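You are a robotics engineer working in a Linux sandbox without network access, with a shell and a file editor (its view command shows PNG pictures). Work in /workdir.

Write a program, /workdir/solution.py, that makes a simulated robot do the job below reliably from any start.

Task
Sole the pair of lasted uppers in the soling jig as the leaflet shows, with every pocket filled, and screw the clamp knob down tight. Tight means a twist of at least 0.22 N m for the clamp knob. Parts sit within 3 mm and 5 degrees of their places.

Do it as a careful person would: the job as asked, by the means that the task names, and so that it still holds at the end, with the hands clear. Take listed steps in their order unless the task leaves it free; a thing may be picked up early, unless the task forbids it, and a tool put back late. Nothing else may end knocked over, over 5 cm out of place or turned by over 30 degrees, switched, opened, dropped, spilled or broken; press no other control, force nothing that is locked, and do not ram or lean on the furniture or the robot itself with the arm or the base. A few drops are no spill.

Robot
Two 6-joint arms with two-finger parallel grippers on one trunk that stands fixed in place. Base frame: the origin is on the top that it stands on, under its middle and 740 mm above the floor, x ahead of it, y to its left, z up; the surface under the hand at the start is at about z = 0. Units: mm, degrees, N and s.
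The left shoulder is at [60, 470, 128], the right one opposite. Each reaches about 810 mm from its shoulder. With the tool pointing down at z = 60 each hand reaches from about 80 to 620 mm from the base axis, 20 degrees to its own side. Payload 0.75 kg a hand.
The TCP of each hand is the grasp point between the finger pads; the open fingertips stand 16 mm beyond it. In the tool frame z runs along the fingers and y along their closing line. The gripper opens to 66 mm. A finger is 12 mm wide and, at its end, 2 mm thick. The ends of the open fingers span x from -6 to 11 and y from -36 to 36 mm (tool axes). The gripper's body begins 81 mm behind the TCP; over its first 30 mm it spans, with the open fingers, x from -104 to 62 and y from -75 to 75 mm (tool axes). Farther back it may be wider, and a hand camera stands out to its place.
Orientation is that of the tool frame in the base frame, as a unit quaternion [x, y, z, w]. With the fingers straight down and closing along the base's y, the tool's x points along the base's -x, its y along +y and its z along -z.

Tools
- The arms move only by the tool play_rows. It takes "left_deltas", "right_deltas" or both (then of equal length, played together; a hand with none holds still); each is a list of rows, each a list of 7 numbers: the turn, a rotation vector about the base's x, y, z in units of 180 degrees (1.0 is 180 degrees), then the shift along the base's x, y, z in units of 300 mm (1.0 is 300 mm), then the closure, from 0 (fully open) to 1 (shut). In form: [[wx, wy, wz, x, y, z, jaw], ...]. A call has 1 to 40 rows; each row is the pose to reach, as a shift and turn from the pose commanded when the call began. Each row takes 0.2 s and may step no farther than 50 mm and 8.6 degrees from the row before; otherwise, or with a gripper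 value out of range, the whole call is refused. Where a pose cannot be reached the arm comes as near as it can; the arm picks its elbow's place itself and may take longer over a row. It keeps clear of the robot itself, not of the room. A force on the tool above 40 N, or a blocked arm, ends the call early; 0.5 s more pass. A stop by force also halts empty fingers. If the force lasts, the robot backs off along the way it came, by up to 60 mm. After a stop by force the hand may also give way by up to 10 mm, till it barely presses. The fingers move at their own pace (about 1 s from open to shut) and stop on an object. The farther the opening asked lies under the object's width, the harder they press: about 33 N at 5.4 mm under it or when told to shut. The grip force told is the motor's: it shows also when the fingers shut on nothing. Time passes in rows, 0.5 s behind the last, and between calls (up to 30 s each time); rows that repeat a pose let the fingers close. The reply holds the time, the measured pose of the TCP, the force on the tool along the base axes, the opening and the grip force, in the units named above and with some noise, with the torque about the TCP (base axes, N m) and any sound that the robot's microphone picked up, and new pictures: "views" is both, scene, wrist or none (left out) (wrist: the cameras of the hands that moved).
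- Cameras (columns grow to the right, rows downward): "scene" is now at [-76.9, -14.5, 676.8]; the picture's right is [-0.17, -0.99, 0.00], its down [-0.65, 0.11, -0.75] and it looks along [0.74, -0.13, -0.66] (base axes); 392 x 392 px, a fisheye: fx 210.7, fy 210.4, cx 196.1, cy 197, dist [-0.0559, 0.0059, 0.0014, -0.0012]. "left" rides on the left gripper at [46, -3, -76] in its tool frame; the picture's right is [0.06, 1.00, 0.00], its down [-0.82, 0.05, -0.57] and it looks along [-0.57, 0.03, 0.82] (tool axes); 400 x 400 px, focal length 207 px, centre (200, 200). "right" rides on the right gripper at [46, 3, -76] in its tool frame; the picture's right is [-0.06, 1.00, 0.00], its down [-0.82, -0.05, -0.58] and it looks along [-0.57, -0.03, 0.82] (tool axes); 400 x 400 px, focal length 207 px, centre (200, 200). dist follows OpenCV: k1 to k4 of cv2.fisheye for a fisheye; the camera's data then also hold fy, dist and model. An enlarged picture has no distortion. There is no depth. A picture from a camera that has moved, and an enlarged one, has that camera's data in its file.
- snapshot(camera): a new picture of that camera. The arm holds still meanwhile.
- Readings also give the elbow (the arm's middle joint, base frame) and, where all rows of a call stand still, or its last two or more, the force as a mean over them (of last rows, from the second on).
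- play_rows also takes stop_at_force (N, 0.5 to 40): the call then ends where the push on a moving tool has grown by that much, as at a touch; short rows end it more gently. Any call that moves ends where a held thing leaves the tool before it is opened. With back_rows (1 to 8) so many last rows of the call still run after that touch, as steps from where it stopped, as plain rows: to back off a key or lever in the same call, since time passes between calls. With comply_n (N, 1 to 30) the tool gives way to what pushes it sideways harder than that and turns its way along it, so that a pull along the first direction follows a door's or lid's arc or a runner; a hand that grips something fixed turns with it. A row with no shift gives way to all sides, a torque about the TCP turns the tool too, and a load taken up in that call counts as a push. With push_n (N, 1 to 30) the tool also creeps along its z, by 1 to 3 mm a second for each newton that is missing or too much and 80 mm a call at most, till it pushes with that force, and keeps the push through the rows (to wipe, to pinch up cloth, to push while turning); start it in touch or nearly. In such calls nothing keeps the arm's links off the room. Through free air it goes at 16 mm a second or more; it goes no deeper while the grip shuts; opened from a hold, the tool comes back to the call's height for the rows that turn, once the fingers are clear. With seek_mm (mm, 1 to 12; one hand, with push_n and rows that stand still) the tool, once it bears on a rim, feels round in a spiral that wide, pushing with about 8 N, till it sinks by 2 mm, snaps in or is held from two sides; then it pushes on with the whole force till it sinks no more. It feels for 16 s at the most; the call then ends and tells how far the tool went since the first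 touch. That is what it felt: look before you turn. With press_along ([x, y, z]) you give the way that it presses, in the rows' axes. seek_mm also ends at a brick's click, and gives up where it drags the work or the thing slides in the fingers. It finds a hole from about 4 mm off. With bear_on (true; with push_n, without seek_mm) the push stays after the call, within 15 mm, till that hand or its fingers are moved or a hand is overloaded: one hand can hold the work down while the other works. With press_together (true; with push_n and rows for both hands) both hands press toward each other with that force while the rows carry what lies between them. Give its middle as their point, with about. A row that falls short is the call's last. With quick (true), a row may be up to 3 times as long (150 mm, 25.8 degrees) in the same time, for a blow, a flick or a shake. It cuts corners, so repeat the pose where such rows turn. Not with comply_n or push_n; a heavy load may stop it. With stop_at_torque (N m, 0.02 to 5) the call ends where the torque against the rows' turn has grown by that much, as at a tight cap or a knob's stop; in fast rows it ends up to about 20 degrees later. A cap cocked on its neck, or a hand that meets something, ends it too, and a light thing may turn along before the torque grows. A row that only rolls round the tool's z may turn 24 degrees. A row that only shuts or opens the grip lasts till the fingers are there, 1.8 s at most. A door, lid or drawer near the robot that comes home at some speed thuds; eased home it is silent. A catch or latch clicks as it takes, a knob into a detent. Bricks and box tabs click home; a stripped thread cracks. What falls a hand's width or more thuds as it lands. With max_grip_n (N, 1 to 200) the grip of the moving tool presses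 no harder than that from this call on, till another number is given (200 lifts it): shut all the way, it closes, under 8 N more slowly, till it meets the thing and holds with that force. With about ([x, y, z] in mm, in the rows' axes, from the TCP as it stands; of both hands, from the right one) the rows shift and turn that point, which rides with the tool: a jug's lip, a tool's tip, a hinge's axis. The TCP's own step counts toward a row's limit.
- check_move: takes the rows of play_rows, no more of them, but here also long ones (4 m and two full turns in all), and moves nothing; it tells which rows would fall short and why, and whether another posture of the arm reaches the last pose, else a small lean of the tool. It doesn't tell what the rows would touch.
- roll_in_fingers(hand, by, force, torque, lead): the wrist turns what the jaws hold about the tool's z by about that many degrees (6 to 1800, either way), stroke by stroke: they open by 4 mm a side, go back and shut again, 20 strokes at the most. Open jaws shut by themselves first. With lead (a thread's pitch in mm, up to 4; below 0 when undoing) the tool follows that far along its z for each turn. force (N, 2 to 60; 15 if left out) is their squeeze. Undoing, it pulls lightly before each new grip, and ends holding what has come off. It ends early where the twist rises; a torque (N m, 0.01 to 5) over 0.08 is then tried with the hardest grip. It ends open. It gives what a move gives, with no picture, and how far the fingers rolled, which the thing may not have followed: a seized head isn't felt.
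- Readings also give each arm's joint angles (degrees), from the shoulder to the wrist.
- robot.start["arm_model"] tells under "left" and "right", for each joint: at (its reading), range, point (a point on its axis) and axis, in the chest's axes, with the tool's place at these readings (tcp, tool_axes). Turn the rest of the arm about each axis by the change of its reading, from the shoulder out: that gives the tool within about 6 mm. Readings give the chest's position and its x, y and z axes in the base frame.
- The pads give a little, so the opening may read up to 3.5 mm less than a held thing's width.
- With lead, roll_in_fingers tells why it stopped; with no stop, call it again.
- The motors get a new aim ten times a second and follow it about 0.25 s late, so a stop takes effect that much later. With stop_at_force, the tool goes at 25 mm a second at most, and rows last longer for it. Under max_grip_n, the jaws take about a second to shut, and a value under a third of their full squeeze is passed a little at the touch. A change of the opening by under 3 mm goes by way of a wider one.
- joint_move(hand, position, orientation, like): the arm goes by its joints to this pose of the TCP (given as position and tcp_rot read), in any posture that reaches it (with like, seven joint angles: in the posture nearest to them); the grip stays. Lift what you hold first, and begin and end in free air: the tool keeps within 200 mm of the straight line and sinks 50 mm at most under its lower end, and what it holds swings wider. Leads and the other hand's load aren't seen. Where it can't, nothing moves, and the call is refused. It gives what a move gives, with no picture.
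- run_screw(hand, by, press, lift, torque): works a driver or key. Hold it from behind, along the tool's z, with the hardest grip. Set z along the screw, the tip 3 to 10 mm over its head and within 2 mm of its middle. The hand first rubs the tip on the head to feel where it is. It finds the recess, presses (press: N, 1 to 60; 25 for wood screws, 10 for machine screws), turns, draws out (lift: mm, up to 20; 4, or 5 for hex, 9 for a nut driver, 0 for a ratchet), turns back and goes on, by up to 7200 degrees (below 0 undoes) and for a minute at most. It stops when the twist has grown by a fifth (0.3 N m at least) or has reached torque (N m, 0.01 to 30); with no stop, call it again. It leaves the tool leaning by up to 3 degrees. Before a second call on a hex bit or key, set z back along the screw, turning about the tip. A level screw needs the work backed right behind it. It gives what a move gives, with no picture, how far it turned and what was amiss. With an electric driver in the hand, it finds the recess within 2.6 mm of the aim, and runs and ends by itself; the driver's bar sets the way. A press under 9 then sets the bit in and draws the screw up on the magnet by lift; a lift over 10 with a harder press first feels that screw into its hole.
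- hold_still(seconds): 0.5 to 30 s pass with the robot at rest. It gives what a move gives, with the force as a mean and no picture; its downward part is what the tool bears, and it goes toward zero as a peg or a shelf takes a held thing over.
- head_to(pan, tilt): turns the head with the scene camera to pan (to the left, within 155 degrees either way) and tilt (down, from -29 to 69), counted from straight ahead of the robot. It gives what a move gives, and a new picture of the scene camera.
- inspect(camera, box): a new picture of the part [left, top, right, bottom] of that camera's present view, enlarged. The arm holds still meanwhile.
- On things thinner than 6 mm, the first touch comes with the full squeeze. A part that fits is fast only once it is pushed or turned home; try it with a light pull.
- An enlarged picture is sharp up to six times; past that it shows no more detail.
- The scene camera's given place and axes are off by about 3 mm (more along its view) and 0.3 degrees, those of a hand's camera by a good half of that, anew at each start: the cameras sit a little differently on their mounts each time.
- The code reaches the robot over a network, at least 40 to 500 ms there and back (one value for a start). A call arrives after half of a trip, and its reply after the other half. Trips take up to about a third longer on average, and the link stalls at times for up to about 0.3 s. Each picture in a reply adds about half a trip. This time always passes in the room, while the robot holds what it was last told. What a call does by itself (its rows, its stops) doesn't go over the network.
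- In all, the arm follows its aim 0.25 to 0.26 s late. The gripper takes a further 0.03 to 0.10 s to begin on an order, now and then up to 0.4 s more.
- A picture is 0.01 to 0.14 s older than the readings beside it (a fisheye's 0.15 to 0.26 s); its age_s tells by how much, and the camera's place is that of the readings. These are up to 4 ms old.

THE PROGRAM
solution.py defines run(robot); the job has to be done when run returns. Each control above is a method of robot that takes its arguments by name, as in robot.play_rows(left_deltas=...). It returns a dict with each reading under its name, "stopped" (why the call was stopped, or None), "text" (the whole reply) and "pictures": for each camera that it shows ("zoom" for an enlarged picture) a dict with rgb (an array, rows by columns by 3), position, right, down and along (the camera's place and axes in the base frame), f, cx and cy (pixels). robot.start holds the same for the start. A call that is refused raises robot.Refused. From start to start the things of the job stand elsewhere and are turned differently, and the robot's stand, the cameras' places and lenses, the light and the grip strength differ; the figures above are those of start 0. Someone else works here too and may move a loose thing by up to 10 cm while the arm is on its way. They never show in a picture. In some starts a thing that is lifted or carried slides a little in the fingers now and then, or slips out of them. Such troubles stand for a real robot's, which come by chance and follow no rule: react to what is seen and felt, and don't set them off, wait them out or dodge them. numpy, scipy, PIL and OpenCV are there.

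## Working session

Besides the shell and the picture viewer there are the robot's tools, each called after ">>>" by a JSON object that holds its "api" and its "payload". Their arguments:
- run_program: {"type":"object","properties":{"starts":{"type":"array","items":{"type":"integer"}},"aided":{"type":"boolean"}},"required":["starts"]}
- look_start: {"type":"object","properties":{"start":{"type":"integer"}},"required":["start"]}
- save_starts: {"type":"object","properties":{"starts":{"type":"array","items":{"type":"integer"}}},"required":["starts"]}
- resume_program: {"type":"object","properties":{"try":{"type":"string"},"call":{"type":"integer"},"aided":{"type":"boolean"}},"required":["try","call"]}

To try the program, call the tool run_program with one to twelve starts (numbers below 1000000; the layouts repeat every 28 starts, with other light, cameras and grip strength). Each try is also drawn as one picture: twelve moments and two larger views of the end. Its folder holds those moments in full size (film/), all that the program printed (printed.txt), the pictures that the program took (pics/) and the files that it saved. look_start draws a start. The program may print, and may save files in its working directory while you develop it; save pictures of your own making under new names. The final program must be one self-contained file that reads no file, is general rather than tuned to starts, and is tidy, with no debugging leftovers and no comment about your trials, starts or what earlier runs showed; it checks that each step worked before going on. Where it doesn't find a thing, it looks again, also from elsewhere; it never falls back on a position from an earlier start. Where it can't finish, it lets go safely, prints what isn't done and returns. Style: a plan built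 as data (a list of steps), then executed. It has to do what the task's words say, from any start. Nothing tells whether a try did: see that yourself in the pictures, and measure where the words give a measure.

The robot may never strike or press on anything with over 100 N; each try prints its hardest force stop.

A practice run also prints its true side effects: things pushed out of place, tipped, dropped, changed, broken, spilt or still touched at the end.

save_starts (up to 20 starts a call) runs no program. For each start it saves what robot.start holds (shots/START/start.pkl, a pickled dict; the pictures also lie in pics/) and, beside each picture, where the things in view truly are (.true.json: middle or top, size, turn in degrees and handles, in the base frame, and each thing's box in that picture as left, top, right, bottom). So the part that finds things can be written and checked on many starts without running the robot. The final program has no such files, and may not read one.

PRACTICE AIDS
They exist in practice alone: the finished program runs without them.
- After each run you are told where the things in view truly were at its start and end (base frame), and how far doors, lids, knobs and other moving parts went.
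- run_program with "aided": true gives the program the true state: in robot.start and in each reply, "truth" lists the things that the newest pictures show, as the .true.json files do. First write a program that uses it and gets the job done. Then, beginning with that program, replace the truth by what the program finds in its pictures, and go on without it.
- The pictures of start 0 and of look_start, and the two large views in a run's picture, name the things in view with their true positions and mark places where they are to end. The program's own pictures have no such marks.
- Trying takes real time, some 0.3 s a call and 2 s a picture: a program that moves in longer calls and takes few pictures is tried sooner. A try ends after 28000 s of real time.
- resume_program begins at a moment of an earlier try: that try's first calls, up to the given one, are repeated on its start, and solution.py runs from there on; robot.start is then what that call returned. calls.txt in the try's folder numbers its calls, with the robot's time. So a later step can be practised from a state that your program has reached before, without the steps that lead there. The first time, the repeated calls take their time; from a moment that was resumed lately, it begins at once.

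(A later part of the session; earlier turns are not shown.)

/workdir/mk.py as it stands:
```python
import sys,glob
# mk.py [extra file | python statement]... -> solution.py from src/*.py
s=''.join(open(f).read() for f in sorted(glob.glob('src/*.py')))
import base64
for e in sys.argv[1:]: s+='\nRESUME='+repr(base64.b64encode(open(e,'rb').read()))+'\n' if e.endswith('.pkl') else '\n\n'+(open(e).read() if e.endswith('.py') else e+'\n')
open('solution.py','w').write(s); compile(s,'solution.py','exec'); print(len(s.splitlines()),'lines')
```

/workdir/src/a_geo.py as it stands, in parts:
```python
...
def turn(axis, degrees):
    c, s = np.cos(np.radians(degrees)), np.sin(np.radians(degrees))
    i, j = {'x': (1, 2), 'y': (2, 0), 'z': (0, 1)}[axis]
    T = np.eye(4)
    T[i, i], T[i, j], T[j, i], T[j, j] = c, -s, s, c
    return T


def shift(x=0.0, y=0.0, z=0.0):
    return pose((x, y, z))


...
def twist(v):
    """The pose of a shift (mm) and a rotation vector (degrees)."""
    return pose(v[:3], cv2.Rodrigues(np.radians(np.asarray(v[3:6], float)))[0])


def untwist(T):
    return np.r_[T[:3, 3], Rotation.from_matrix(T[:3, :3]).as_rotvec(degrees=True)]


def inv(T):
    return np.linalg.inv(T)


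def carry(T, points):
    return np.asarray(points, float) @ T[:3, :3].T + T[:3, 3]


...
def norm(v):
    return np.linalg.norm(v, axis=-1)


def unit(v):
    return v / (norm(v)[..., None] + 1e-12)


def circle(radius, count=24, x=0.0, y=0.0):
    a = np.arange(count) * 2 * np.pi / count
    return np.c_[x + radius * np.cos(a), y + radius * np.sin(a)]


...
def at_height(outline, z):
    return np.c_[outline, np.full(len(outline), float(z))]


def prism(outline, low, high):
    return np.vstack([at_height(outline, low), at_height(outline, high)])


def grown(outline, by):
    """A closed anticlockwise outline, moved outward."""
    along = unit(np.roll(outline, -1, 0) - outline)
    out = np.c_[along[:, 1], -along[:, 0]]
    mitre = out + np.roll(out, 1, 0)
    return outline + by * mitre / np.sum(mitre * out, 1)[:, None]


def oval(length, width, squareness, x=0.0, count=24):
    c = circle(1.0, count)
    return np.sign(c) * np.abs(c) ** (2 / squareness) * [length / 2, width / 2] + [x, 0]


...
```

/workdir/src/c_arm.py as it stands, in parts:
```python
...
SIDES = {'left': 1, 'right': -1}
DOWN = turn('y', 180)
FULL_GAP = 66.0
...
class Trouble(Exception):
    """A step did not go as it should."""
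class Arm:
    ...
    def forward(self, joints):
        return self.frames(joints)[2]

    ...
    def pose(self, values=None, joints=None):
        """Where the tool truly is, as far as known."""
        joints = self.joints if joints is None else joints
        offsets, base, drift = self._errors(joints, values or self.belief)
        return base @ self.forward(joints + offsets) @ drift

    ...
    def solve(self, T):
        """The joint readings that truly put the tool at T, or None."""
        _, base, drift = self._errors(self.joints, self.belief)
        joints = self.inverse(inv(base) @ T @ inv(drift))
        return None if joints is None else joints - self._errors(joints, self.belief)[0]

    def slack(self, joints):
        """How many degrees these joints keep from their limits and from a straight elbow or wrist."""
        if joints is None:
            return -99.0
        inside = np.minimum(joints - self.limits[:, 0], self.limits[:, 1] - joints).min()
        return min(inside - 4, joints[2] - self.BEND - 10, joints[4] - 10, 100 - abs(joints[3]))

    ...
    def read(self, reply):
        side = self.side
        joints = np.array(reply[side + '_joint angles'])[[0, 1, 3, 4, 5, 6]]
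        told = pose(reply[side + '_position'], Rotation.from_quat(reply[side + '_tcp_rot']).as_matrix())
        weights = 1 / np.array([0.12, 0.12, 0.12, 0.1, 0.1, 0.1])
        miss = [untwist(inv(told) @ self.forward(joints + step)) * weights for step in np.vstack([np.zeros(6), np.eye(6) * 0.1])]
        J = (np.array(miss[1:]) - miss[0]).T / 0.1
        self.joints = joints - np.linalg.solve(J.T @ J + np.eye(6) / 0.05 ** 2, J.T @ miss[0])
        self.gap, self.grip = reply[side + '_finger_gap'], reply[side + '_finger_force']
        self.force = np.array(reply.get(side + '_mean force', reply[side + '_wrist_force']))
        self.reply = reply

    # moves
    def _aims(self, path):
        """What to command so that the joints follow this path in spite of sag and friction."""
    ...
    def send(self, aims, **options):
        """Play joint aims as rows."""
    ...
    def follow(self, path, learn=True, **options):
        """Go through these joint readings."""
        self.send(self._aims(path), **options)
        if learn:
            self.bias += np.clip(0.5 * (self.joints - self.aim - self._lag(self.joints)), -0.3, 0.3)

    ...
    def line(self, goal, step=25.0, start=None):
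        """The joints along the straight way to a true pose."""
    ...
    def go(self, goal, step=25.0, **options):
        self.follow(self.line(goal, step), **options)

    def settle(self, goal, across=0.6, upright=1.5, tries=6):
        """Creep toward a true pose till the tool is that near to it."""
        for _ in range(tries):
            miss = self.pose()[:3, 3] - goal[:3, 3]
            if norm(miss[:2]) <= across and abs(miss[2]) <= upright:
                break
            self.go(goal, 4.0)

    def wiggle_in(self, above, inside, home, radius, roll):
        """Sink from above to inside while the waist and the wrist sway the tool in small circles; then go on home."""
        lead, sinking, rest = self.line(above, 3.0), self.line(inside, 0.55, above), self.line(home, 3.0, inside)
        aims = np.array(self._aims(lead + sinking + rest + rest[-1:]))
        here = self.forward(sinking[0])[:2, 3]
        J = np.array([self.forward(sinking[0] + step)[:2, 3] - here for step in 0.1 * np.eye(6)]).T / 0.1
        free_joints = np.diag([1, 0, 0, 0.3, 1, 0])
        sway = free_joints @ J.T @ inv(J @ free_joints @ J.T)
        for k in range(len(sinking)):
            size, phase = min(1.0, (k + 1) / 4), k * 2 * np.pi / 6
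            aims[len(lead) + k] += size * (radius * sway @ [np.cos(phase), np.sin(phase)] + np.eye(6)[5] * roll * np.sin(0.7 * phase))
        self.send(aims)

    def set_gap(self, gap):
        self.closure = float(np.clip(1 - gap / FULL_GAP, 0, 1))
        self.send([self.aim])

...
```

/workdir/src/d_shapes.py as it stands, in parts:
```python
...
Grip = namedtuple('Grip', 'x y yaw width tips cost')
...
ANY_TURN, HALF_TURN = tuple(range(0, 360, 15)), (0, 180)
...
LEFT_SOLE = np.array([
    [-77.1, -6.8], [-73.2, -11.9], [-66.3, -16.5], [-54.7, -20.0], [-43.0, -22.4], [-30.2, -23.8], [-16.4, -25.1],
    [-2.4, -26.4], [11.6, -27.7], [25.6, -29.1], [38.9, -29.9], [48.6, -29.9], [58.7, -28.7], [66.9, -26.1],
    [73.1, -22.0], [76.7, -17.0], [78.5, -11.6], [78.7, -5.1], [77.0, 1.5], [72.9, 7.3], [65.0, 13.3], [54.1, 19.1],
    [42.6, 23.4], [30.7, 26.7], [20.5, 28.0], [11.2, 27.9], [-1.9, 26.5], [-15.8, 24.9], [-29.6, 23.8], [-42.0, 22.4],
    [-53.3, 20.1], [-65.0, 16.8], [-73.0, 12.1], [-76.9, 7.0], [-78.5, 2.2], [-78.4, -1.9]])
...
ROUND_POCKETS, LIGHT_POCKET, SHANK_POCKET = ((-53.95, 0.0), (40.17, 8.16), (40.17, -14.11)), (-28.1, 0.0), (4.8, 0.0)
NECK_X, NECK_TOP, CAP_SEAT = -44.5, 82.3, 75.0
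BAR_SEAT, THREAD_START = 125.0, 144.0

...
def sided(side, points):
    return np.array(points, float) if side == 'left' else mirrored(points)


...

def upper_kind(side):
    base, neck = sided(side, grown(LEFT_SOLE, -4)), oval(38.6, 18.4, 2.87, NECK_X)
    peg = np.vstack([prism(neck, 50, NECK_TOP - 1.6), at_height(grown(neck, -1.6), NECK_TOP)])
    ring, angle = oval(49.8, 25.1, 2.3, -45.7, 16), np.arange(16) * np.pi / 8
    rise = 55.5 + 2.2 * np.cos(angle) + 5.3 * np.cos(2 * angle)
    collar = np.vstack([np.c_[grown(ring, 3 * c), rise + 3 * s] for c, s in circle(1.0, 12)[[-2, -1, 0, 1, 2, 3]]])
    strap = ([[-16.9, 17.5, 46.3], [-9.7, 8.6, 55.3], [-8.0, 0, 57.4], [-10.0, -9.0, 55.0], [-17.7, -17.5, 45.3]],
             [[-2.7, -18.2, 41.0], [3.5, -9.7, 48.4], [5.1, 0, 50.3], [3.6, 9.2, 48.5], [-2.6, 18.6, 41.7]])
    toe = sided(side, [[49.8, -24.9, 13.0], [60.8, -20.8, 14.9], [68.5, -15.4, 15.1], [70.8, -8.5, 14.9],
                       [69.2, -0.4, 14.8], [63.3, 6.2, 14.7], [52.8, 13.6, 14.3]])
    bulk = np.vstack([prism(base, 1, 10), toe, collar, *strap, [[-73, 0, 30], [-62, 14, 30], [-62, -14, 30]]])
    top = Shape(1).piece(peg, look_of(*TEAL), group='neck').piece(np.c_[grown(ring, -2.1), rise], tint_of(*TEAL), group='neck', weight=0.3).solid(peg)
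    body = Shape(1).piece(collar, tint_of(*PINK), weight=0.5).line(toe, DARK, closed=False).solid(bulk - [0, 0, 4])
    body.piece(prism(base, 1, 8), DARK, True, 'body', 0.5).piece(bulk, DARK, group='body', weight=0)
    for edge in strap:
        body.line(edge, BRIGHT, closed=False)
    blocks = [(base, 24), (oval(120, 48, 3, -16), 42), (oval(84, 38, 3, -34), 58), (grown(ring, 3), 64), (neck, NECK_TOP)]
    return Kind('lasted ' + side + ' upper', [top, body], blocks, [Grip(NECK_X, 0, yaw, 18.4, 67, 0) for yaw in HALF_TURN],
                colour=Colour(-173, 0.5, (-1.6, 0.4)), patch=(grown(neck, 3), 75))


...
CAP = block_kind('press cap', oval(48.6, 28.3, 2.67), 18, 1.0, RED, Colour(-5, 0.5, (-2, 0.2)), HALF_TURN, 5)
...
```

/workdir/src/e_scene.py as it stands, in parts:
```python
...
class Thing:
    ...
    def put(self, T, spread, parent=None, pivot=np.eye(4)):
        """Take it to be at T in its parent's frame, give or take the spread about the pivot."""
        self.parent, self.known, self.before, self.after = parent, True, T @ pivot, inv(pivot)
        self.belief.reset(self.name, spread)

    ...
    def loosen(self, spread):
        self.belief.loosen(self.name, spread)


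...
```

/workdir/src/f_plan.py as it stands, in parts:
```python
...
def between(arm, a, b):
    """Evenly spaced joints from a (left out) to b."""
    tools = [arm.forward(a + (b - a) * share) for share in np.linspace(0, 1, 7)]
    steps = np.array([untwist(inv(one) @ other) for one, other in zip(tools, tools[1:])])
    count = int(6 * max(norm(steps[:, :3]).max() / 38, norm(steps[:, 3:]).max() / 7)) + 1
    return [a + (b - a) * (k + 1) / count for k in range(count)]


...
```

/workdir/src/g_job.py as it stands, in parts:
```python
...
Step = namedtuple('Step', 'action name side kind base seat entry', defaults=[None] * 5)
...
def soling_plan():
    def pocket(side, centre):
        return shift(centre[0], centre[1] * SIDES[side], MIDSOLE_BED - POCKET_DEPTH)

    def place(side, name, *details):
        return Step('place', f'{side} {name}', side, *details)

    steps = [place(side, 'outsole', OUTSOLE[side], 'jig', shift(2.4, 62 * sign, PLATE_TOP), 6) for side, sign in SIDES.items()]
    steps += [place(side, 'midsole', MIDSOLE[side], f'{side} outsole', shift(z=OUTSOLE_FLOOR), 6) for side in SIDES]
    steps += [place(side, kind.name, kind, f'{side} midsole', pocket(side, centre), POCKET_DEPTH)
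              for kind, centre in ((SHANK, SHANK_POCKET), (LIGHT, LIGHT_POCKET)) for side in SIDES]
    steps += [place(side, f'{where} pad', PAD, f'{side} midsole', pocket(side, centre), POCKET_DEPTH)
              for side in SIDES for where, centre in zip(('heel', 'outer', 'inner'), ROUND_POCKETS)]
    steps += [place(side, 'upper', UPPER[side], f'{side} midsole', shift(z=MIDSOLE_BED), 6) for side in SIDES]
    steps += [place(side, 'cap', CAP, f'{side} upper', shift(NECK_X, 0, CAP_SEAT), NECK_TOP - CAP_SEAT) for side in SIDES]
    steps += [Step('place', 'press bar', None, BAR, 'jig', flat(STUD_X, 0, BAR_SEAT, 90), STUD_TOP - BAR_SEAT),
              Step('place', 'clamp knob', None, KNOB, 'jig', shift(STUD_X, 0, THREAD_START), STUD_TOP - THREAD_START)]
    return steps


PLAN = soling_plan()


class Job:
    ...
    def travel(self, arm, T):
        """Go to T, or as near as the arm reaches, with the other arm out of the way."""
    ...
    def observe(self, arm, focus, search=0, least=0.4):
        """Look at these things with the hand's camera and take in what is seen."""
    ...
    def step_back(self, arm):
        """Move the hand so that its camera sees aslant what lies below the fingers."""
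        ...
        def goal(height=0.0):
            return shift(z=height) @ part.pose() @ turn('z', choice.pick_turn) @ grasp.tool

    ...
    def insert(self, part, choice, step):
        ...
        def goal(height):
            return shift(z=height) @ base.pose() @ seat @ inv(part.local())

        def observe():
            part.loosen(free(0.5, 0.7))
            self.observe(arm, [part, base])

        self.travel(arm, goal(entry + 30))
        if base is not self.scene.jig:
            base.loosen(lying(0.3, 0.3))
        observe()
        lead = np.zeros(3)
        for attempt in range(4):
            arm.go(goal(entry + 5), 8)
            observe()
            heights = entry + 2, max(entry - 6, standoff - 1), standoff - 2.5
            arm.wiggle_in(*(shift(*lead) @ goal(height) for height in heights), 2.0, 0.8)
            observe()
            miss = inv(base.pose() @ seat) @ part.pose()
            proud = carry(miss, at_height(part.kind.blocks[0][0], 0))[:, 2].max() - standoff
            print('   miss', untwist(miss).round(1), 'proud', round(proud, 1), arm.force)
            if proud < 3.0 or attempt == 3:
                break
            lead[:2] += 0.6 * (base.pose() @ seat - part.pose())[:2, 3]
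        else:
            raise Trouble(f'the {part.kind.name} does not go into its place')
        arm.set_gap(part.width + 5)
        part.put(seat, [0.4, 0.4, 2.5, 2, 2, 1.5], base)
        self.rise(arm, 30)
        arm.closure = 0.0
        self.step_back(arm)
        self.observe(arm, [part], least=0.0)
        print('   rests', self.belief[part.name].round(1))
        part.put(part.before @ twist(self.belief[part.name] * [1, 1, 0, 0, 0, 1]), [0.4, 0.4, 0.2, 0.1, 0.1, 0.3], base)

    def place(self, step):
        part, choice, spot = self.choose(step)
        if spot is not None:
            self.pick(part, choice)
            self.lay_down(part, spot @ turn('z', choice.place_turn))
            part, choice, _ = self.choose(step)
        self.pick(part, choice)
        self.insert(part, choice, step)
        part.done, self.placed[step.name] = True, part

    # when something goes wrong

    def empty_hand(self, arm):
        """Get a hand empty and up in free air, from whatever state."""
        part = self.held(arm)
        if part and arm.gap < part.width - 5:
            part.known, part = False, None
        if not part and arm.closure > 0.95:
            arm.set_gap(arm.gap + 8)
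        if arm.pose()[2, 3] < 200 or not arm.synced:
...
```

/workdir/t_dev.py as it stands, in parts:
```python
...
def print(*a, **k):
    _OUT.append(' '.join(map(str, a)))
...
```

```bash
cd /workdir && python - <<'E'
p='src/d_shapes.py'; s=open(p).read()
a=s.index("def upper_kind(side):"); b=s.index("    bulk = np.vstack")
s=s[:a]+'''def upper_kind(side):
    centre = np.multiply(NECK, [1, SIDES[side]])
    base, neck = sided(side, grown(LEFT_SOLE, -4)), oval(38.8, 18.6, 2.71) + centre
    peg = np.vstack([prism(neck, 50, NECK_TOP - 1.5), at_height(grown(neck, -1.5), NECK_TOP)])
    ring, angle = oval(49.9, 25.3, 2.28, -1.0, 16) + centre, np.arange(16) * np.pi / 8
    rise = 55.2 + 1.8 * np.cos(angle) + 5.4 * np.cos(2 * angle) - 0.4 * np.cos(3 * angle)
    collar = np.vstack([np.c_[grown(ring, 3.1 * c), rise + 3.1 * s] for c, s in circle(1.0, 12)[[-2, -1, 0, 1, 2, 3]]])
    *strap, toe = (sided(side, line) for line in UPPER_LINES)
'''+s[b:]
s=s.replace("grown(ring, -2.1)","grown(ring, -2.3)").replace("[Grip(NECK_X, 0, yaw, 18.4, 67, 0) for yaw in HALF_TURN]","[Grip(*centre, yaw, 18.5, 67, 0) for yaw in HALF_TURN]")
s=s.replace("NECK_X, NECK_TOP, CAP_SEAT = -44.5, 82.3, 75.0\n","""NECK, NECK_TOP, CAP_SEAT = (-43.7, -1.05), 81.7, 75.0
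UPPER_LINES = ([[-16.7, 17.3, 44.4], [-13.4, 13.2, 49.2], [-9.0, 7.8, 54.7], [-7.2, -0.2, 57.0],
                [-8.4, -8.4, 55.2], [-11.8, -13.3, 51.1], [-15.4, -17.9, 46.8]],
               [[-1.1, -18.4, 41.7], [2.4, -13.7, 45.6], [5.0, -8.3, 48.9], [5.9, -0.3, 50.4],
                [4.7, 7.4, 48.6], [0.3, 15.8, 43.0], [-4.1, 18.1, 39.6]],
               [[50.1, -25.1, 11.6], [61.6, -21.5, 13.8], [68.8, -15.8, 14.7], [71.1, -8.6, 14.6],
                [69.6, -0.7, 14.0], [63.2, 5.8, 14.5], [52.6, 13.0, 13.1]])
""")
open(p,'w').write(s)

p='src/c_arm.py'; s=open(p).read()
a=s.index("    def wiggle_in("); b=s.index("    def set_gap(")
s=s[:a]+'''    def wiggle_in(self, above, inside, home, radius, push):
        """Sink from above to home while the waist and the wrist sway the tool in small circles, widest till inside.

        Then press down by so many mm of command, and ease off again.
        """
        lead, sinking, rest = self.line(above, 3.0), self.line(inside, 1.1 / radius, above), self.line(home, 1.5, inside)
        aims = np.array(self._aims(lead + sinking + rest + rest[-1:]))
        here = self.forward(sinking[0])[:2, 3]
        J = np.array([self.forward(sinking[0] + step)[:2, 3] - here for step in 0.1 * np.eye(6)]).T / 0.1
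        free_joints = np.diag([1, 0, 0, 0.3, 1, 0])
        sway = free_joints @ J.T @ inv(J @ free_joints @ J.T)
        for k in range(len(sinking) + len(rest) - 1):
            size, phase = min(1.0, (k + 1) / 4) if k < len(sinking) else 0.5, k * 2 * np.pi / 6
            aims[len(lead) + k] += size * (radius * sway @ [np.cos(phase), np.sin(phase)] + np.eye(6)[5] * 0.8 * np.sin(0.7 * phase))
        inward = 0.26 * unit(self.shoulder[:2] - home[:2, 3])
        down = self.solve(shift(*inward, -1) @ home) - rest[-1]
        self.send([*aims, *(aims[-1] + down * push * share for share in (0.5, 1, 1, 1, 0.5, 0) if push)])

    def roll(self, degrees, pace, **options):
        """Turn the last joint alone, clockwise as seen along the tool."""
        count = int(abs(degrees) / pace + 0.99)
        self.send([self.aim + np.eye(6)[5] * self.sense * degrees * (k + 1) / count for k in range(count)], **options)

'''+s[b:]
s=s.replace("""        self.reply = reply
""","""        self.twist = -np.dot(reply[side + '_torque'], told[:3, 2])
        self.reply = reply
""")
open(p,'w').write(s)

p='src/g_job.py'; s=open(p).read()
s=s.replace("""    steps += [place(side, 'cap', CAP, f'{side} upper', shift(NECK_X, 0, CAP_SEAT), NECK_TOP - CAP_SEAT) for side in SIDES]
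""","""    steps += [place(side, 'cap', CAP, f'{side} upper', shift(NECK[0], NECK[1] * sign, CAP_SEAT), NECK_TOP - CAP_SEAT)
              for side, sign in SIDES.items()]
""").replace("""STUD_TOP - THREAD_START)]
""","""STUD_TOP - THREAD_START),
              Step('tighten', 'tightening', base='clamp knob')]
""")
a=s.index("        lead = np.zeros(3)"); b=s.index("    def place(self")
s=s[:a]+'''        lead = np.zeros(3)
        for attempt, offset in enumerate(((0, 0), (0, 0), (1, 0), (-1, 0))):
            arm.go(goal(entry + 5), 8)
            observe()
            heights = entry + 2, max(entry - 6, standoff - 1), standoff - 2.5
            aside = shift(*lead) @ shift(*carry(base.pose() - pose(base.pose()[:3, 3], np.zeros((3, 3))), [*offset, 0]))
            arm.wiggle_in(*(aside @ goal(height) for height in heights), 2.0 + 0.3 * attempt, 0 if standoff else 4)
            observe()
            miss = inv(base.pose() @ seat) @ part.pose()
            proud = carry(miss, at_height(part.kind.blocks[0][0], 0))[:, 2].max() - standoff
            print('   miss', untwist(miss).round(1), 'proud', round(proud, 1), arm.force)
            if proud < max(3.0, entry - 12) or attempt == 3:
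                break
            lead[:2] += 0.6 * (base.pose() @ seat - part.pose())[:2, 3]
        else:
            raise Trouble(f'the {part.kind.name} does not go into its place')
        arm.set_gap(part.width + 5)
        part.put(seat, [0.6, 0.6, 2.5, 2, 2, 1.5], base)
        self.rise(arm, 30)
        arm.closure = 0.0
        self.step_back(arm)
        self.observe(arm, [part], least=0.0)
        print('   rests', self.belief[part.name].round(1))
        part.put(part.before @ twist(self.belief[part.name] * [1, 1, 0, 0, 0, 1]), [0.4, 0.4, 0.2, 0.1, 0.1, 0.3], base)

'''+s[b:]
s=s.replace("""    # when something goes wrong
""","""    # tightening

    def wrench(self, knob):
        \"\"\"The arm and the tool's pose, in the knob's frame, from which the last joint has a long stroke about its axis.\"\"\"
        for lean in range(9):
            for arm in sorted(self.arms, key=lambda arm: norm(arm.shoulder - knob.pose()[:3, 3])):
                way = carry(inv(knob.pose()), arm.shoulder)
                tool = shift(z=11) @ turn('z', np.degrees(np.arctan2(way[1], way[0]))) @ turn('y', lean) @ DOWN @ shift(z=-11)
                if min(arm.slack(arm.solve(shift(z=z) @ knob.pose() @ tool @ turn('z', 90))) for z in (0, 10)) >= 2:
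                    roll = arm.solve(knob.pose() @ tool)[5] * arm.sense[5]
                    return arm, tool @ turn('z', -STROKE / 2 - roll)
        raise Trouble('the knob is out of reach')

    def tighten(self, step):
        knob = self.placed[step.base]
        arm, tool = self.wrench(knob)
        print('  wrench', arm.side, np.degrees(np.arccos(-tool[2, 2])))
        width, arm.closure = knob.width, 1 - (knob.width + 12) / FULL_GAP
        self.travel(arm, shift(z=22) @ knob.pose() @ tool)
        total = 0
        for stroke in range(14):
            knob.loosen([0, 0, 0.5, 0, 0, 0])
            self.observe(arm, [knob], least=0.3)
            arm.go(knob.pose() @ tool, 4)
            arm.settle(knob.pose() @ tool, 1.2, 1.5, 3)
            arm.set_gap(0)
            if not width - 4.5 < arm.gap < width + 2.5:
                raise Trouble('the fingers did not close on the knob')
            first, tight = arm.joints[5], False
            try:
                arm.roll(STROKE, 6, stop_at_torque=0.12)
            except Trouble:
                print('   stop at', total + abs(arm.joints[5] - first), arm.twist)
                for _ in range(60):
                    if arm.twist > 0.42 or arm.joints[5] * arm.sense[5] > 168:
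                        break
                    arm.roll(3, 1.5)
                    print(f'   tw {abs(arm.joints[5] - first):.1f} lag {abs(arm.aim[5] - arm.joints[5]):.1f} {arm.twist:.2f} gap {arm.gap}')
                tight = arm.twist > 0.42
            turned = abs(arm.joints[5] - first)
            total += turned
            print('   stroke', round(total), round(arm.twist, 2), (arm.pose()[:3, 3] - knob.pose()[:3, 3]).round(1), knob.pose()[2, 3].round(1))
            arm.set_gap(width + 12)
            knob.before = shift(z=-PITCH * turned / 360) @ knob.before
            if tight:
                self.rise(arm, 30)
                self.step_back(arm)
                knob.loosen([0, 0, 2, 0, 0, 0])
                self.observe(arm, [knob], least=0.3)
                print('   tight', knob.pose()[2, 3].round(1))
                self.placed[step.name] = knob
                return
            if not arm.synced:
                self.rise(arm, 30)
            arm.follow(between(arm, arm.joints, arm.solve(shift(z=4) @ knob.pose() @ tool)))
        raise Trouble('the knob does not get tight')

    # when something goes wrong
""").replace("PLAN = soling_plan()\n","PLAN = soling_plan()\nSTROKE, PITCH = 300.0, 1.25\n")
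open(p,'w').write(s)
E
python mk.py t_dev.py
```

```text
1735 lines
```

>>> {"api": "run_program", "payload": {"starts": [1,2,3,4,6,7,8,9,10,12]}}

```text
start 1: the program ran to its end; ended at 309 s after 163 calls; force stops 0; side effects: none; picture: runs/021_start1/film.png
truly, at the start (base frame, mm): left outsole middle [437.0, 174.0, 5.0], turned 0.0 degrees; left midsole middle [450.0, 265.0, 11.0], turned 6.0 degrees; lasted left upper middle [526.0, 411.0, 41.0], turned -76.0 degrees; cushion pad middle [509.0, 118.0, 5.0], turned 97.0 degrees; heel light middle [199.0, 309.0, 5.0], turned -7.0 degrees; arch shank middle [328.0, 321.0, 5.0], turned 180.0 degrees; press cap middle [162.0, 135.0, 9.0], turned 4.0 degrees; right outsole middle [375.0, -211.0, 5.0], turned -16.0 degrees; right midsole middle [455.0, -340.0, 11.0], turned -9.0 degrees; lasted right upper middle [383.0, -440.0, 41.0], turned 10.0 degrees; cushion pad middle [298.0, -350.0, 5.0], turned -120.0 degrees; cushion pad middle [327.0, -309.0, 5.0], turned -79.0 degrees; heel light middle [150.0, -381.0, 5.0], turned 67.0 degrees; arch shank middle [695.0, -295.0, 5.0], turned -70.0 degrees; press cap middle [296.0, 254.0, 9.0], turned -125.0 degrees; press bar middle [560.0, -499.0, 6.0], turned -175.0 degrees
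truly, at the end (base frame, mm): left midsole middle [411.0, 40.0, 27.0], turned 0.0 degrees; lasted left upper middle [526.0, 411.0, 41.0], turned -76.0 degrees; cushion pad middle [438.0, 362.0, 5.0], turned -38.0 degrees; arch shank middle [416.0, 42.0, 27.0], turned 0.0 degrees; press cap middle [162.0, 135.0, 9.0], turned 4.0 degrees; right midsole middle [413.0, -80.0, 27.0], turned 0.0 degrees; lasted right upper middle [383.0, -440.0, 41.0], turned 10.0 degrees; cushion pad middle [298.0, -350.0, 5.0], turned -120.0 degrees; cushion pad middle [327.0, -309.0, 5.0], turned -79.0 degrees; heel light middle [150.0, -381.0, 5.0], turned 67.0 degrees; arch shank middle [695.0, -295.0, 5.0], turned -70.0 degrees; press cap middle [296.0, 254.0, 9.0], turned -125.0 degrees; press bar middle [560.0, -499.0, 6.0], turned -175.0 degrees; clamp knob middle [250.0, 22.0, 9.0], turned -79.0 degrees
right arch shank: no arch shank is in sight
right arch shank: no arch shank is in sight
right arch shank: no arch shank is in sight
right arch shank: no arch shank is in sight
right arch shank: no arch shank is in sight
right arch shank: no arch shank is in sight
Not done: right arch shank, left heel light, right heel light, left heel pad, left outer pad, left inner pad, right heel pad, right outer pad, right inner pad, left upper, right upper, left cap, right cap, press bar, clamp knob, tightening
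END calls 163 t 308.0 real 444

start 2: the program ran to its end; ended at 1499 s after 606 calls; force stops 0; side effects: none; picture: runs/021_start2/film.png
truly, at the start (base frame, mm): left outsole middle [357.0, 174.0, 5.0], turned -10.0 degrees; left midsole middle [524.0, 284.0, 11.0], turned -8.0 degrees; lasted left upper middle [535.0, 419.0, 41.0], turned 123.0 degrees; cushion pad middle [183.0, 222.0, 5.0], turned -51.0 degrees; cushion pad middle [391.0, 409.0, 5.0], turned 59.0 degrees; heel light middle [196.0, 339.0, 5.0], turned -18.0 degrees; arch shank middle [316.0, 310.0, 5.0], turned 154.0 degrees; press cap middle [133.0, 100.0, 9.0], turned 84.0 degrees; right outsole middle [437.0, -202.0, 5.0], turned 7.0 degrees; right midsole middle [620.0, -347.0, 11.0], turned -136.0 degrees; lasted right upper middle [448.0, -307.0, 41.0], turned -173.0 degrees; cushion pad middle [280.0, 24.0, 5.0], turned 161.0 degrees; cushion pad middle [246.0, -314.0, 5.0], turned -111.0 degrees; arch shank middle [311.0, -249.0, 5.0], turned -56.0 degrees; press cap middle [213.0, 115.0, 9.0], turned 135.0 degrees; press bar middle [436.0, -510.0, 6.0], turned -11.0 degrees
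truly, at the end (base frame, mm): left outsole middle [413.0, 41.0, 16.0], turned -1.0 degrees; left midsole middle [413.0, 41.0, 27.0], turned -1.0 degrees; lasted left upper middle [414.0, 41.0, 73.0], turned -1.0 degrees; cushion pad middle [454.0, 50.0, 27.0], turned 53.0 degrees; cushion pad middle [359.0, 44.0, 27.0], turned 166.0 degrees; arch shank middle [418.0, 43.0, 27.0], turned -1.0 degrees; press cap middle [367.0, -80.0, 115.0], turned -2.0 degrees; right outsole middle [412.0, -80.0, 16.0], turned 0.0 degrees; right midsole middle [412.0, -80.0, 27.0], turned 0.0 degrees; lasted right upper middle [411.0, -79.0, 73.0], turned 0.0 degrees; press cap middle [371.0, 43.0, 116.0], turned -1.0 degrees; press bar middle [369.0, -20.0, 131.0], turned -99.0 degrees; clamp knob middle [369.0, -20.0, 146.0], turned 123.0 degrees
END calls 606 t 1498.6 real 2090

start 3: the program ran to its end; ended at 905 s after 396 calls; force stops 0; side effects: none; picture: runs/021_start3/film.png
truly, at the start (base frame, mm): left outsole middle [418.0, 160.0, 5.0], turned 174.0 degrees; left midsole middle [552.0, 296.0, 11.0], turned 150.0 degrees; lasted left upper middle [437.0, 443.0, 41.0], turned -11.0 degrees; cushion pad middle [185.0, 79.0, 5.0], turned 48.0 degrees; cushion pad middle [259.0, 430.0, 5.0], turned -128.0 degrees; heel light middle [275.0, 129.0, 5.0], turned 158.0 degrees; arch shank middle [252.0, 13.0, 5.0], turned -132.0 degrees; press cap middle [329.0, 248.0, 9.0], turned -133.0 degrees; right outsole middle [361.0, -235.0, 5.0], turned 22.0 degrees; right midsole middle [505.0, -372.0, 11.0], turned 2.0 degrees; lasted right upper middle [89.0, -291.0, 41.0], turned 177.0 degrees; cushion pad middle [491.0, -218.0, 5.0], turned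 -96.0 degrees; cushion pad middle [187.0, -129.0, 5.0], turned 74.0 degrees; heel light middle [284.0, -455.0, 5.0], turned 89.0 degrees; press cap middle [371.0, -411.0, 9.0], turned -28.0 degrees; press bar middle [662.0, -330.0, 6.0], turned -89.0 degrees
truly, at the end (base frame, mm): left midsole middle [413.0, 41.0, 27.0], turned 0.0 degrees; lasted left upper middle [413.0, 41.0, 73.0], turned 0.0 degrees; press cap middle [369.0, 42.0, 116.0], turned 179.0 degrees; right outsole middle [413.0, -80.0, 16.0], turned 0.0 degrees; right midsole middle [413.0, -80.0, 27.0], turned 0.0 degrees; lasted right upper middle [413.0, -79.0, 73.0], turned -1.0 degrees; press cap middle [370.0, -79.0, 116.0], turned -180.0 degrees; press bar middle [662.0, -330.0, 6.0], turned -89.0 degrees; clamp knob middle [205.0, 192.0, 9.0], turned -98.0 degrees
press bar: the press bar cannot be reached
press bar: the press bar cannot be reached
press bar: the press bar cannot be reached
press bar: the press bar cannot be reached
press bar: the press bar cannot be reached
press bar: the press bar cannot be reached
Not done: press bar, clamp knob, tightening
END calls 396 t 901.9 real 1183

start 4: the program ran to its end; ended at 1025 s after 427 calls; force stops 0; side effects: none; picture: runs/021_start4/film.png
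truly, at the start (base frame, mm): left outsole middle [305.0, 215.0, 5.0], turned 3.0 degrees; left midsole middle [518.0, 320.0, 11.0], turned 7.0 degrees; lasted left upper middle [441.0, 485.0, 41.0], turned 55.0 degrees; cushion pad middle [271.0, 333.0, 5.0], turned 1.0 degrees; cushion pad middle [206.0, 151.0, 5.0], turned 17.0 degrees; heel light middle [206.0, 419.0, 5.0], turned -94.0 degrees; arch shank middle [260.0, 398.0, 5.0], turned 26.0 degrees; press cap middle [192.0, -54.0, 9.0], turned 90.0 degrees; right outsole middle [345.0, -178.0, 5.0], turned 0.0 degrees; right midsole middle [361.0, -289.0, 11.0], turned 5.0 degrees; lasted right upper middle [315.0, -445.0, 41.0], turned -66.0 degrees; cushion pad middle [194.0, 1.0, 5.0], turned -75.0 degrees; cushion pad middle [348.0, -115.0, 5.0], turned 154.0 degrees; press cap middle [215.0, -140.0, 9.0], turned -149.0 degrees; press bar middle [609.0, -279.0, 6.0], turned 89.0 degrees; clamp knob middle [130.0, 339.0, 9.0], turned -82.0 degrees
truly, at the end (base frame, mm): left outsole middle [362.0, 90.0, 16.0], turned 0.0 degrees; left midsole middle [362.0, 90.0, 27.0], turned 0.0 degrees; lasted left upper middle [362.0, 89.0, 73.0], turned 0.0 degrees; press cap middle [320.0, 90.0, 116.0], turned 179.0 degrees; right outsole middle [362.0, -31.0, 16.0], turned 0.0 degrees; right midsole middle [361.0, -30.0, 27.0], turned 1.0 degrees; lasted right upper middle [360.0, -30.0, 73.0], turned 1.0 degrees; press cap middle [317.0, -31.0, 116.0], turned 1.0 degrees; press bar middle [609.0, -279.0, 6.0], turned 89.0 degrees; clamp knob middle [130.0, 339.0, 9.0], turned -82.0 degrees; left cavity frame middle [388.0, -789.0, 14.0], turned -90.0 degrees
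left outer pad: the move was stopped: stopped in row 16 (left hand): the held thing left the tool; the commanded pose is now the measured one
press bar: the press bar cannot be reached
press bar: the press bar cannot be reached
press bar: the press bar cannot be reached
press bar: the press bar cannot be reached
press bar: the press bar cannot be reached
press bar: the press bar cannot be reached
Not done: press bar, clamp knob, tightening
END calls 427 t 1020.0 real 1346

start 6: the program ran to its end; ended at 940 s after 428 calls; force stops 0; side effects: none; picture: runs/021_start6/film.png
truly, at the start (base frame, mm): left outsole middle [442.0, 165.0, 5.0], turned 6.0 degrees; left midsole middle [569.0, 321.0, 11.0], turned -75.0 degrees; lasted left upper middle [279.0, 453.0, 41.0], turned 140.0 degrees; cushion pad middle [477.0, 242.0, 5.0], turned 165.0 degrees; cushion pad middle [250.0, -2.0, 5.0], turned -168.0 degrees; cushion pad middle [405.0, 242.0, 5.0], turned 37.0 degrees; heel light middle [364.0, 275.0, 5.0], turned -159.0 degrees; arch shank middle [423.0, 484.0, 5.0], turned -24.0 degrees; press cap middle [231.0, 272.0, 9.0], turned 103.0 degrees; right outsole middle [431.0, -220.0, 5.0], turned -6.0 degrees; right midsole middle [444.0, -309.0, 11.0], turned -1.0 degrees; lasted right upper middle [482.0, -509.0, 41.0], turned 35.0 degrees; cushion pad middle [348.0, -400.0, 5.0], turned 130.0 degrees; heel light middle [230.0, -456.0, 5.0], turned -170.0 degrees; arch shank middle [169.0, -336.0, 5.0], turned -163.0 degrees; press cap middle [296.0, -303.0, 9.0], turned -65.0 degrees
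truly, at the end (base frame, mm): left midsole middle [413.0, 40.0, 27.0], turned 0.0 degrees; lasted left upper middle [413.0, 39.0, 73.0], turned 0.0 degrees; press cap middle [369.0, 41.0, 116.0], turned -1.0 degrees; right outsole middle [413.0, -80.0, 16.0], turned 0.0 degrees; right midsole middle [413.0, -80.0, 27.0], turned 0.0 degrees; lasted right upper middle [413.0, -79.0, 73.0], turned 0.0 degrees; press cap middle [370.0, -80.0, 116.0], turned 0.0 degrees; press bar middle [621.0, -310.0, 6.0], turned -15.0 degrees; clamp knob middle [308.0, 157.0, 9.0], turned -90.0 degrees
left upper: the lasted left upper is not where it should be
press bar: the press bar cannot be reached
press bar: the press bar cannot be reached
press bar: the press bar cannot be reached
press bar: the press bar cannot be reached
press bar: the press bar cannot be reached
press bar: the press bar cannot be reached
Not done: press bar, clamp knob, tightening
END calls 428 t 937.5 real 1292

start 7: the program ran to its end; ended at 1375 s after 574 calls; force stops 1, the hardest at 40 N; side effects: none; picture: runs/021_start7/film.png
truly, at the start (base frame, mm): left outsole middle [328.0, 239.0, 5.0], turned 172.0 degrees; left midsole middle [397.0, 326.0, 11.0], turned 0.0 degrees; lasted left upper middle [497.0, 429.0, 41.0], turned 18.0 degrees; cushion pad middle [210.0, 105.0, 5.0], turned 90.0 degrees; cushion pad middle [285.0, 346.0, 5.0], turned 100.0 degrees; cushion pad middle [203.0, -27.0, 5.0], turned -102.0 degrees; heel light middle [335.0, 522.0, 5.0], turned 79.0 degrees; arch shank middle [131.0, 188.0, 5.0], turned -92.0 degrees; press cap middle [148.0, 302.0, 9.0], turned -154.0 degrees; right outsole middle [367.0, -194.0, 5.0], turned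 -2.0 degrees; right midsole middle [390.0, -280.0, 11.0], turned -2.0 degrees; lasted right upper middle [204.0, -416.0, 41.0], turned 159.0 degrees; cushion pad middle [258.0, -258.0, 5.0], turned 48.0 degrees; cushion pad middle [325.0, -120.0, 5.0], turned -119.0 degrees; heel light middle [365.0, -385.0, 5.0], turned -163.0 degrees; press cap middle [221.0, -172.0, 9.0], turned -164.0 degrees
truly, at the end (base frame, mm): left outsole middle [362.0, 91.0, 16.0], turned 0.0 degrees; left midsole middle [362.0, 90.0, 27.0], turned 0.0 degrees; lasted left upper middle [362.0, 90.0, 73.0], turned 0.0 degrees; press cap middle [318.0, 90.0, 115.0], turned 0.0 degrees; right outsole middle [363.0, -30.0, 16.0], turned 0.0 degrees; right midsole middle [363.0, -30.0, 27.0], turned 0.0 degrees; lasted right upper middle [363.0, -29.0, 73.0], turned 0.0 degrees; press cap middle [320.0, -29.0, 116.0], turned 1.0 degrees; press bar middle [318.0, 31.0, 131.0], turned 91.0 degrees; clamp knob middle [318.0, 30.0, 146.0], turned 84.0 degrees; left cavity frame middle [388.0, -789.0, 14.0], turned -90.0 degrees
right heel light: no heel light is in sight
right heel light: the move was stopped: stopped in row 5 (right hand): the force on the tool passed its limit at 40 N (the readings are from after the stop); the commanded pose is now the measured one
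left inner pad: the move was stopped: stopped in row 17 (left hand): the arm was blocked (hand on something outside); the commanded pose is now the measured one
END calls 574 t 1375.3 real 1818

start 8: the program ran to its end; ended at 1381 s after 550 calls; force stops 0; side effects: none; picture: runs/021_start8/film.png
truly, at the start (base frame, mm): left outsole middle [427.0, 170.0, 5.0], turned 1.0 degrees; left midsole middle [550.0, 259.0, 11.0], turned -2.0 degrees; lasted left upper middle [478.0, 364.0, 41.0], turned -11.0 degrees; cushion pad middle [218.0, 266.0, 5.0], turned 71.0 degrees; cushion pad middle [294.0, 477.0, 5.0], turned 60.0 degrees; heel light middle [398.0, 445.0, 5.0], turned -96.0 degrees; arch shank middle [134.0, 279.0, 5.0], turned -172.0 degrees; press cap middle [156.0, 83.0, 9.0], turned -51.0 degrees; right outsole middle [432.0, -242.0, 5.0], turned -5.0 degrees; right midsole middle [511.0, -452.0, 11.0], turned -90.0 degrees; lasted right upper middle [274.0, -463.0, 41.0], turned -66.0 degrees; cushion pad middle [237.0, -160.0, 5.0], turned -33.0 degrees; cushion pad middle [207.0, -261.0, 5.0], turned 78.0 degrees; cushion pad middle [283.0, -194.0, 5.0], turned 123.0 degrees; arch shank middle [263.0, -85.0, 5.0], turned -27.0 degrees; press cap middle [262.0, 115.0, 9.0], turned 176.0 degrees
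truly, at the end (base frame, mm): left midsole middle [412.0, 42.0, 27.0], turned 0.0 degrees; lasted left upper middle [412.0, 42.0, 73.0], turned 0.0 degrees; cushion pad middle [452.0, 51.0, 27.0], turned 131.0 degrees; heel light middle [383.0, 42.0, 27.0], turned 0.0 degrees; press cap middle [369.0, -80.0, 115.0], turned -180.0 degrees; right outsole middle [413.0, -80.0, 16.0], turned 0.0 degrees; right midsole middle [413.0, -80.0, 27.0], turned 0.0 degrees; lasted right upper middle [413.0, -79.0, 73.0], turned 0.0 degrees; press cap middle [368.0, 42.0, 116.0], turned -180.0 degrees; press bar middle [369.0, -21.0, 131.0], turned -90.0 degrees; clamp knob middle [368.0, -20.0, 146.0], turned -135.0 degrees
left arch shank: the arch shank is not where it should be
END calls 550 t 1381.4 real 1873

start 9: the program ran to its end; ended at 1501 s after 518 calls; force stops 0; side effects: none; picture: runs/021_start9/film.png
truly, at the start (base frame, mm): left outsole middle [441.0, 173.0, 5.0], turned 7.0 degrees; left midsole middle [447.0, 291.0, 11.0], turned 0.0 degrees; cushion pad middle [585.0, 256.0, 5.0], turned -87.0 degrees; cushion pad middle [250.0, 56.0, 5.0], turned 102.0 degrees; cushion pad middle [241.0, 125.0, 5.0], turned 23.0 degrees; heel light middle [181.0, 334.0, 5.0], turned -146.0 degrees; press cap middle [112.0, 167.0, 9.0], turned -66.0 degrees; right outsole middle [449.0, -197.0, 5.0], turned 3.0 degrees; right midsole middle [486.0, -371.0, 11.0], turned 89.0 degrees; lasted right upper middle [288.0, -469.0, 41.0], turned -57.0 degrees; cushion pad middle [452.0, -259.0, 5.0], turned -180.0 degrees; cushion pad middle [229.0, -270.0, 5.0], turned 179.0 degrees; heel light middle [347.0, -323.0, 5.0], turned -93.0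 degrees; press cap middle [295.0, -302.0, 9.0], turned 98.0 degrees; press bar middle [612.0, -371.0, 6.0], turned -105.0 degrees; clamp knob middle [258.0, -136.0, 9.0], turned 174.0 degrees
truly, at the end (base frame, mm): left outsole middle [413.0, 40.0, 16.0], turned 0.0 degrees; left midsole middle [413.0, 40.0, 27.0], turned 0.0 degrees; lasted left upper middle [413.0, 39.0, 73.0], turned 1.0 degrees; cushion pad middle [454.0, 27.0, 27.0], turned -134.0 degrees; cushion pad middle [359.0, 41.0, 27.0], turned -88.0 degrees; arch shank middle [418.0, 41.0, 27.0], turned -180.0 degrees; press cap middle [370.0, 40.0, 116.0], turned -180.0 degrees; right outsole middle [413.0, -81.0, 16.0], turned 0.0 degrees; right midsole middle [413.0, -80.0, 27.0], turned -1.0 degrees; lasted right upper middle [413.0, -80.0, 73.0], turned -1.0 degrees; press bar middle [369.0, -21.0, 131.0], turned -89.0 degrees; clamp knob middle [368.0, -20.0, 146.0], turned -18.0 degrees
END calls 518 t 1500.3 real 1958

start 10: the program ran to its end; ended at 326 s after 167 calls; force stops 6, the hardest at 52 N; side effects: none; picture: runs/021_start10/film.png
truly, at the start (base frame, mm): left outsole middle [343.0, 159.0, 5.0], turned 1.0 degrees; left midsole middle [266.0, 308.0, 11.0], turned 180.0 degrees; lasted left upper middle [411.0, 448.0, 41.0], turned 68.0 degrees; cushion pad middle [226.0, 436.0, 5.0], turned -9.0 degrees; heel light middle [193.0, 42.0, 5.0], turned -170.0 degrees; press cap middle [157.0, 188.0, 9.0], turned -144.0 degrees; right outsole middle [292.0, -214.0, 5.0], turned 171.0 degrees; right midsole middle [556.0, -372.0, 11.0], turned 71.0 degrees; lasted right upper middle [277.0, -498.0, 41.0], turned -86.0 degrees; cushion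 pad middle [247.0, -381.0, 5.0], turned 90.0 degrees; cushion pad middle [150.0, -372.0, 5.0], turned -63.0 degrees; arch shank middle [109.0, -357.0, 5.0], turned 92.0 degrees; press cap middle [53.0, -327.0, 9.0], turned -147.0 degrees; press bar middle [398.0, -447.0, 6.0], turned 109.0 degrees; clamp knob middle [138.0, 116.0, 9.0], turned -62.0 degrees; soling leaflet middle [547.0, -18.0, 133.0], turned -91.0 degrees
truly, at the end (base frame, mm): left outsole middle [312.0, 42.0, 17.0], turned 0.0 degrees; left midsole middle [266.0, 308.0, 11.0], turned 180.0 degrees; lasted left upper middle [411.0, 448.0, 41.0], turned 68.0 degrees; press cap middle [157.0, 188.0, 9.0], turned -144.0 degrees; right outsole middle [292.0, -214.0, 5.0], turned 171.0 degrees; right midsole middle [556.0, -372.0, 11.0], turned 71.0 degrees; lasted right upper middle [277.0, -498.0, 41.0], turned -86.0 degrees; cushion pad middle [247.0, -381.0, 5.0], turned 90.0 degrees; cushion pad middle [150.0, -372.0, 5.0], turned -63.0 degrees; arch shank middle [109.0, -357.0, 5.0], turned 92.0 degrees; press cap middle [53.0, -327.0, 9.0], turned -147.0 degrees; press bar middle [398.0, -447.0, 6.0], turned 109.0 degrees; clamp knob middle [138.0, 116.0, 9.0], turned -62.0 degrees; left cavity frame middle [338.0, -839.0, 14.0], turned -90.0 degrees
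 stopped: stopped in row 4 (right hand): the force on the tool passed its limit at 47 N (the readings are from after the stop); the commanded pose is now the measured one
right outsole: the move was stopped: stopped in row 4 (right hand): the force on the tool passed its limit at 52 N (the readings are from after the stop); the commanded pose is now the measured one
Not done: right outsole, left midsole, right midsole, left arch shank, right arch shank, left heel light, right heel light, left heel pad, left outer pad, left inner pad, right heel pad, right outer pad, right inner pad, left upper, right upper, left cap, right cap, press bar, clamp knob, tightening
END calls 167 t 325.7 real 460

start 12: the program ran to its end; ended at 1196 s after 484 calls; force stops 0; side effects: none; picture: runs/021_start12/film.png
truly, at the start (base frame, mm): left outsole middle [422.0, 166.0, 5.0], turned -6.0 degrees; left midsole middle [161.0, 279.0, 11.0], turned -90.0 degrees; lasted left upper middle [498.0, 326.0, 41.0], turned 57.0 degrees; cushion pad middle [332.0, 256.0, 5.0], turned 36.0 degrees; cushion pad middle [374.0, 353.0, 5.0], turned 122.0 degrees; cushion pad middle [243.0, 29.0, 5.0], turned 176.0 degrees; heel light middle [395.0, 246.0, 5.0], turned 160.0 degrees; arch shank middle [292.0, 192.0, 5.0], turned -127.0 degrees; press cap middle [246.0, 263.0, 9.0], turned 108.0 degrees; right outsole middle [399.0, -200.0, 5.0], turned 3.0 degrees; right midsole middle [415.0, -298.0, 11.0], turned -7.0 degrees; lasted right upper middle [342.0, -488.0, 41.0], turned 76.0 degrees; cushion pad middle [306.0, -373.0, 5.0], turned 123.0 degrees; cushion pad middle [215.0, -343.0, 5.0], turned -29.0 degrees; heel light middle [273.0, -203.0, 5.0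], turned 178.0 degrees; press cap middle [115.0, 92.0, 9.0], turned 122.0 degrees
truly, at the end (base frame, mm): left outsole middle [413.0, 40.0, 16.0], turned 0.0 degrees; left midsole middle [413.0, 40.0, 27.0], turned 0.0 degrees; lasted left upper middle [413.0, 40.0, 73.0], turned 0.0 degrees; cushion pad middle [359.0, 41.0, 27.0], turned 112.0 degrees; cushion pad middle [453.0, 49.0, 27.0], turned -157.0 degrees; heel light middle [385.0, 41.0, 27.0], turned 0.0 degrees; arch shank middle [417.0, 41.0, 27.0], turned 0.0 degrees; press cap middle [369.0, 40.0, 116.0], turned 1.0 degrees; right outsole middle [413.0, -80.0, 16.0], turned 0.0 degrees; right midsole middle [413.0, -80.0, 27.0], turned 0.0 degrees; lasted right upper middle [413.0, -79.0, 73.0], turned 0.0 degrees; press cap middle [370.0, -80.0, 115.0], turned 0.0 degrees; press bar middle [369.0, -20.0, 131.0], turned -89.0 degrees; clamp knob middle [369.0, -20.0, 146.0], turned 149.0 degrees
END calls 484 t 1195.7 real 1546
```

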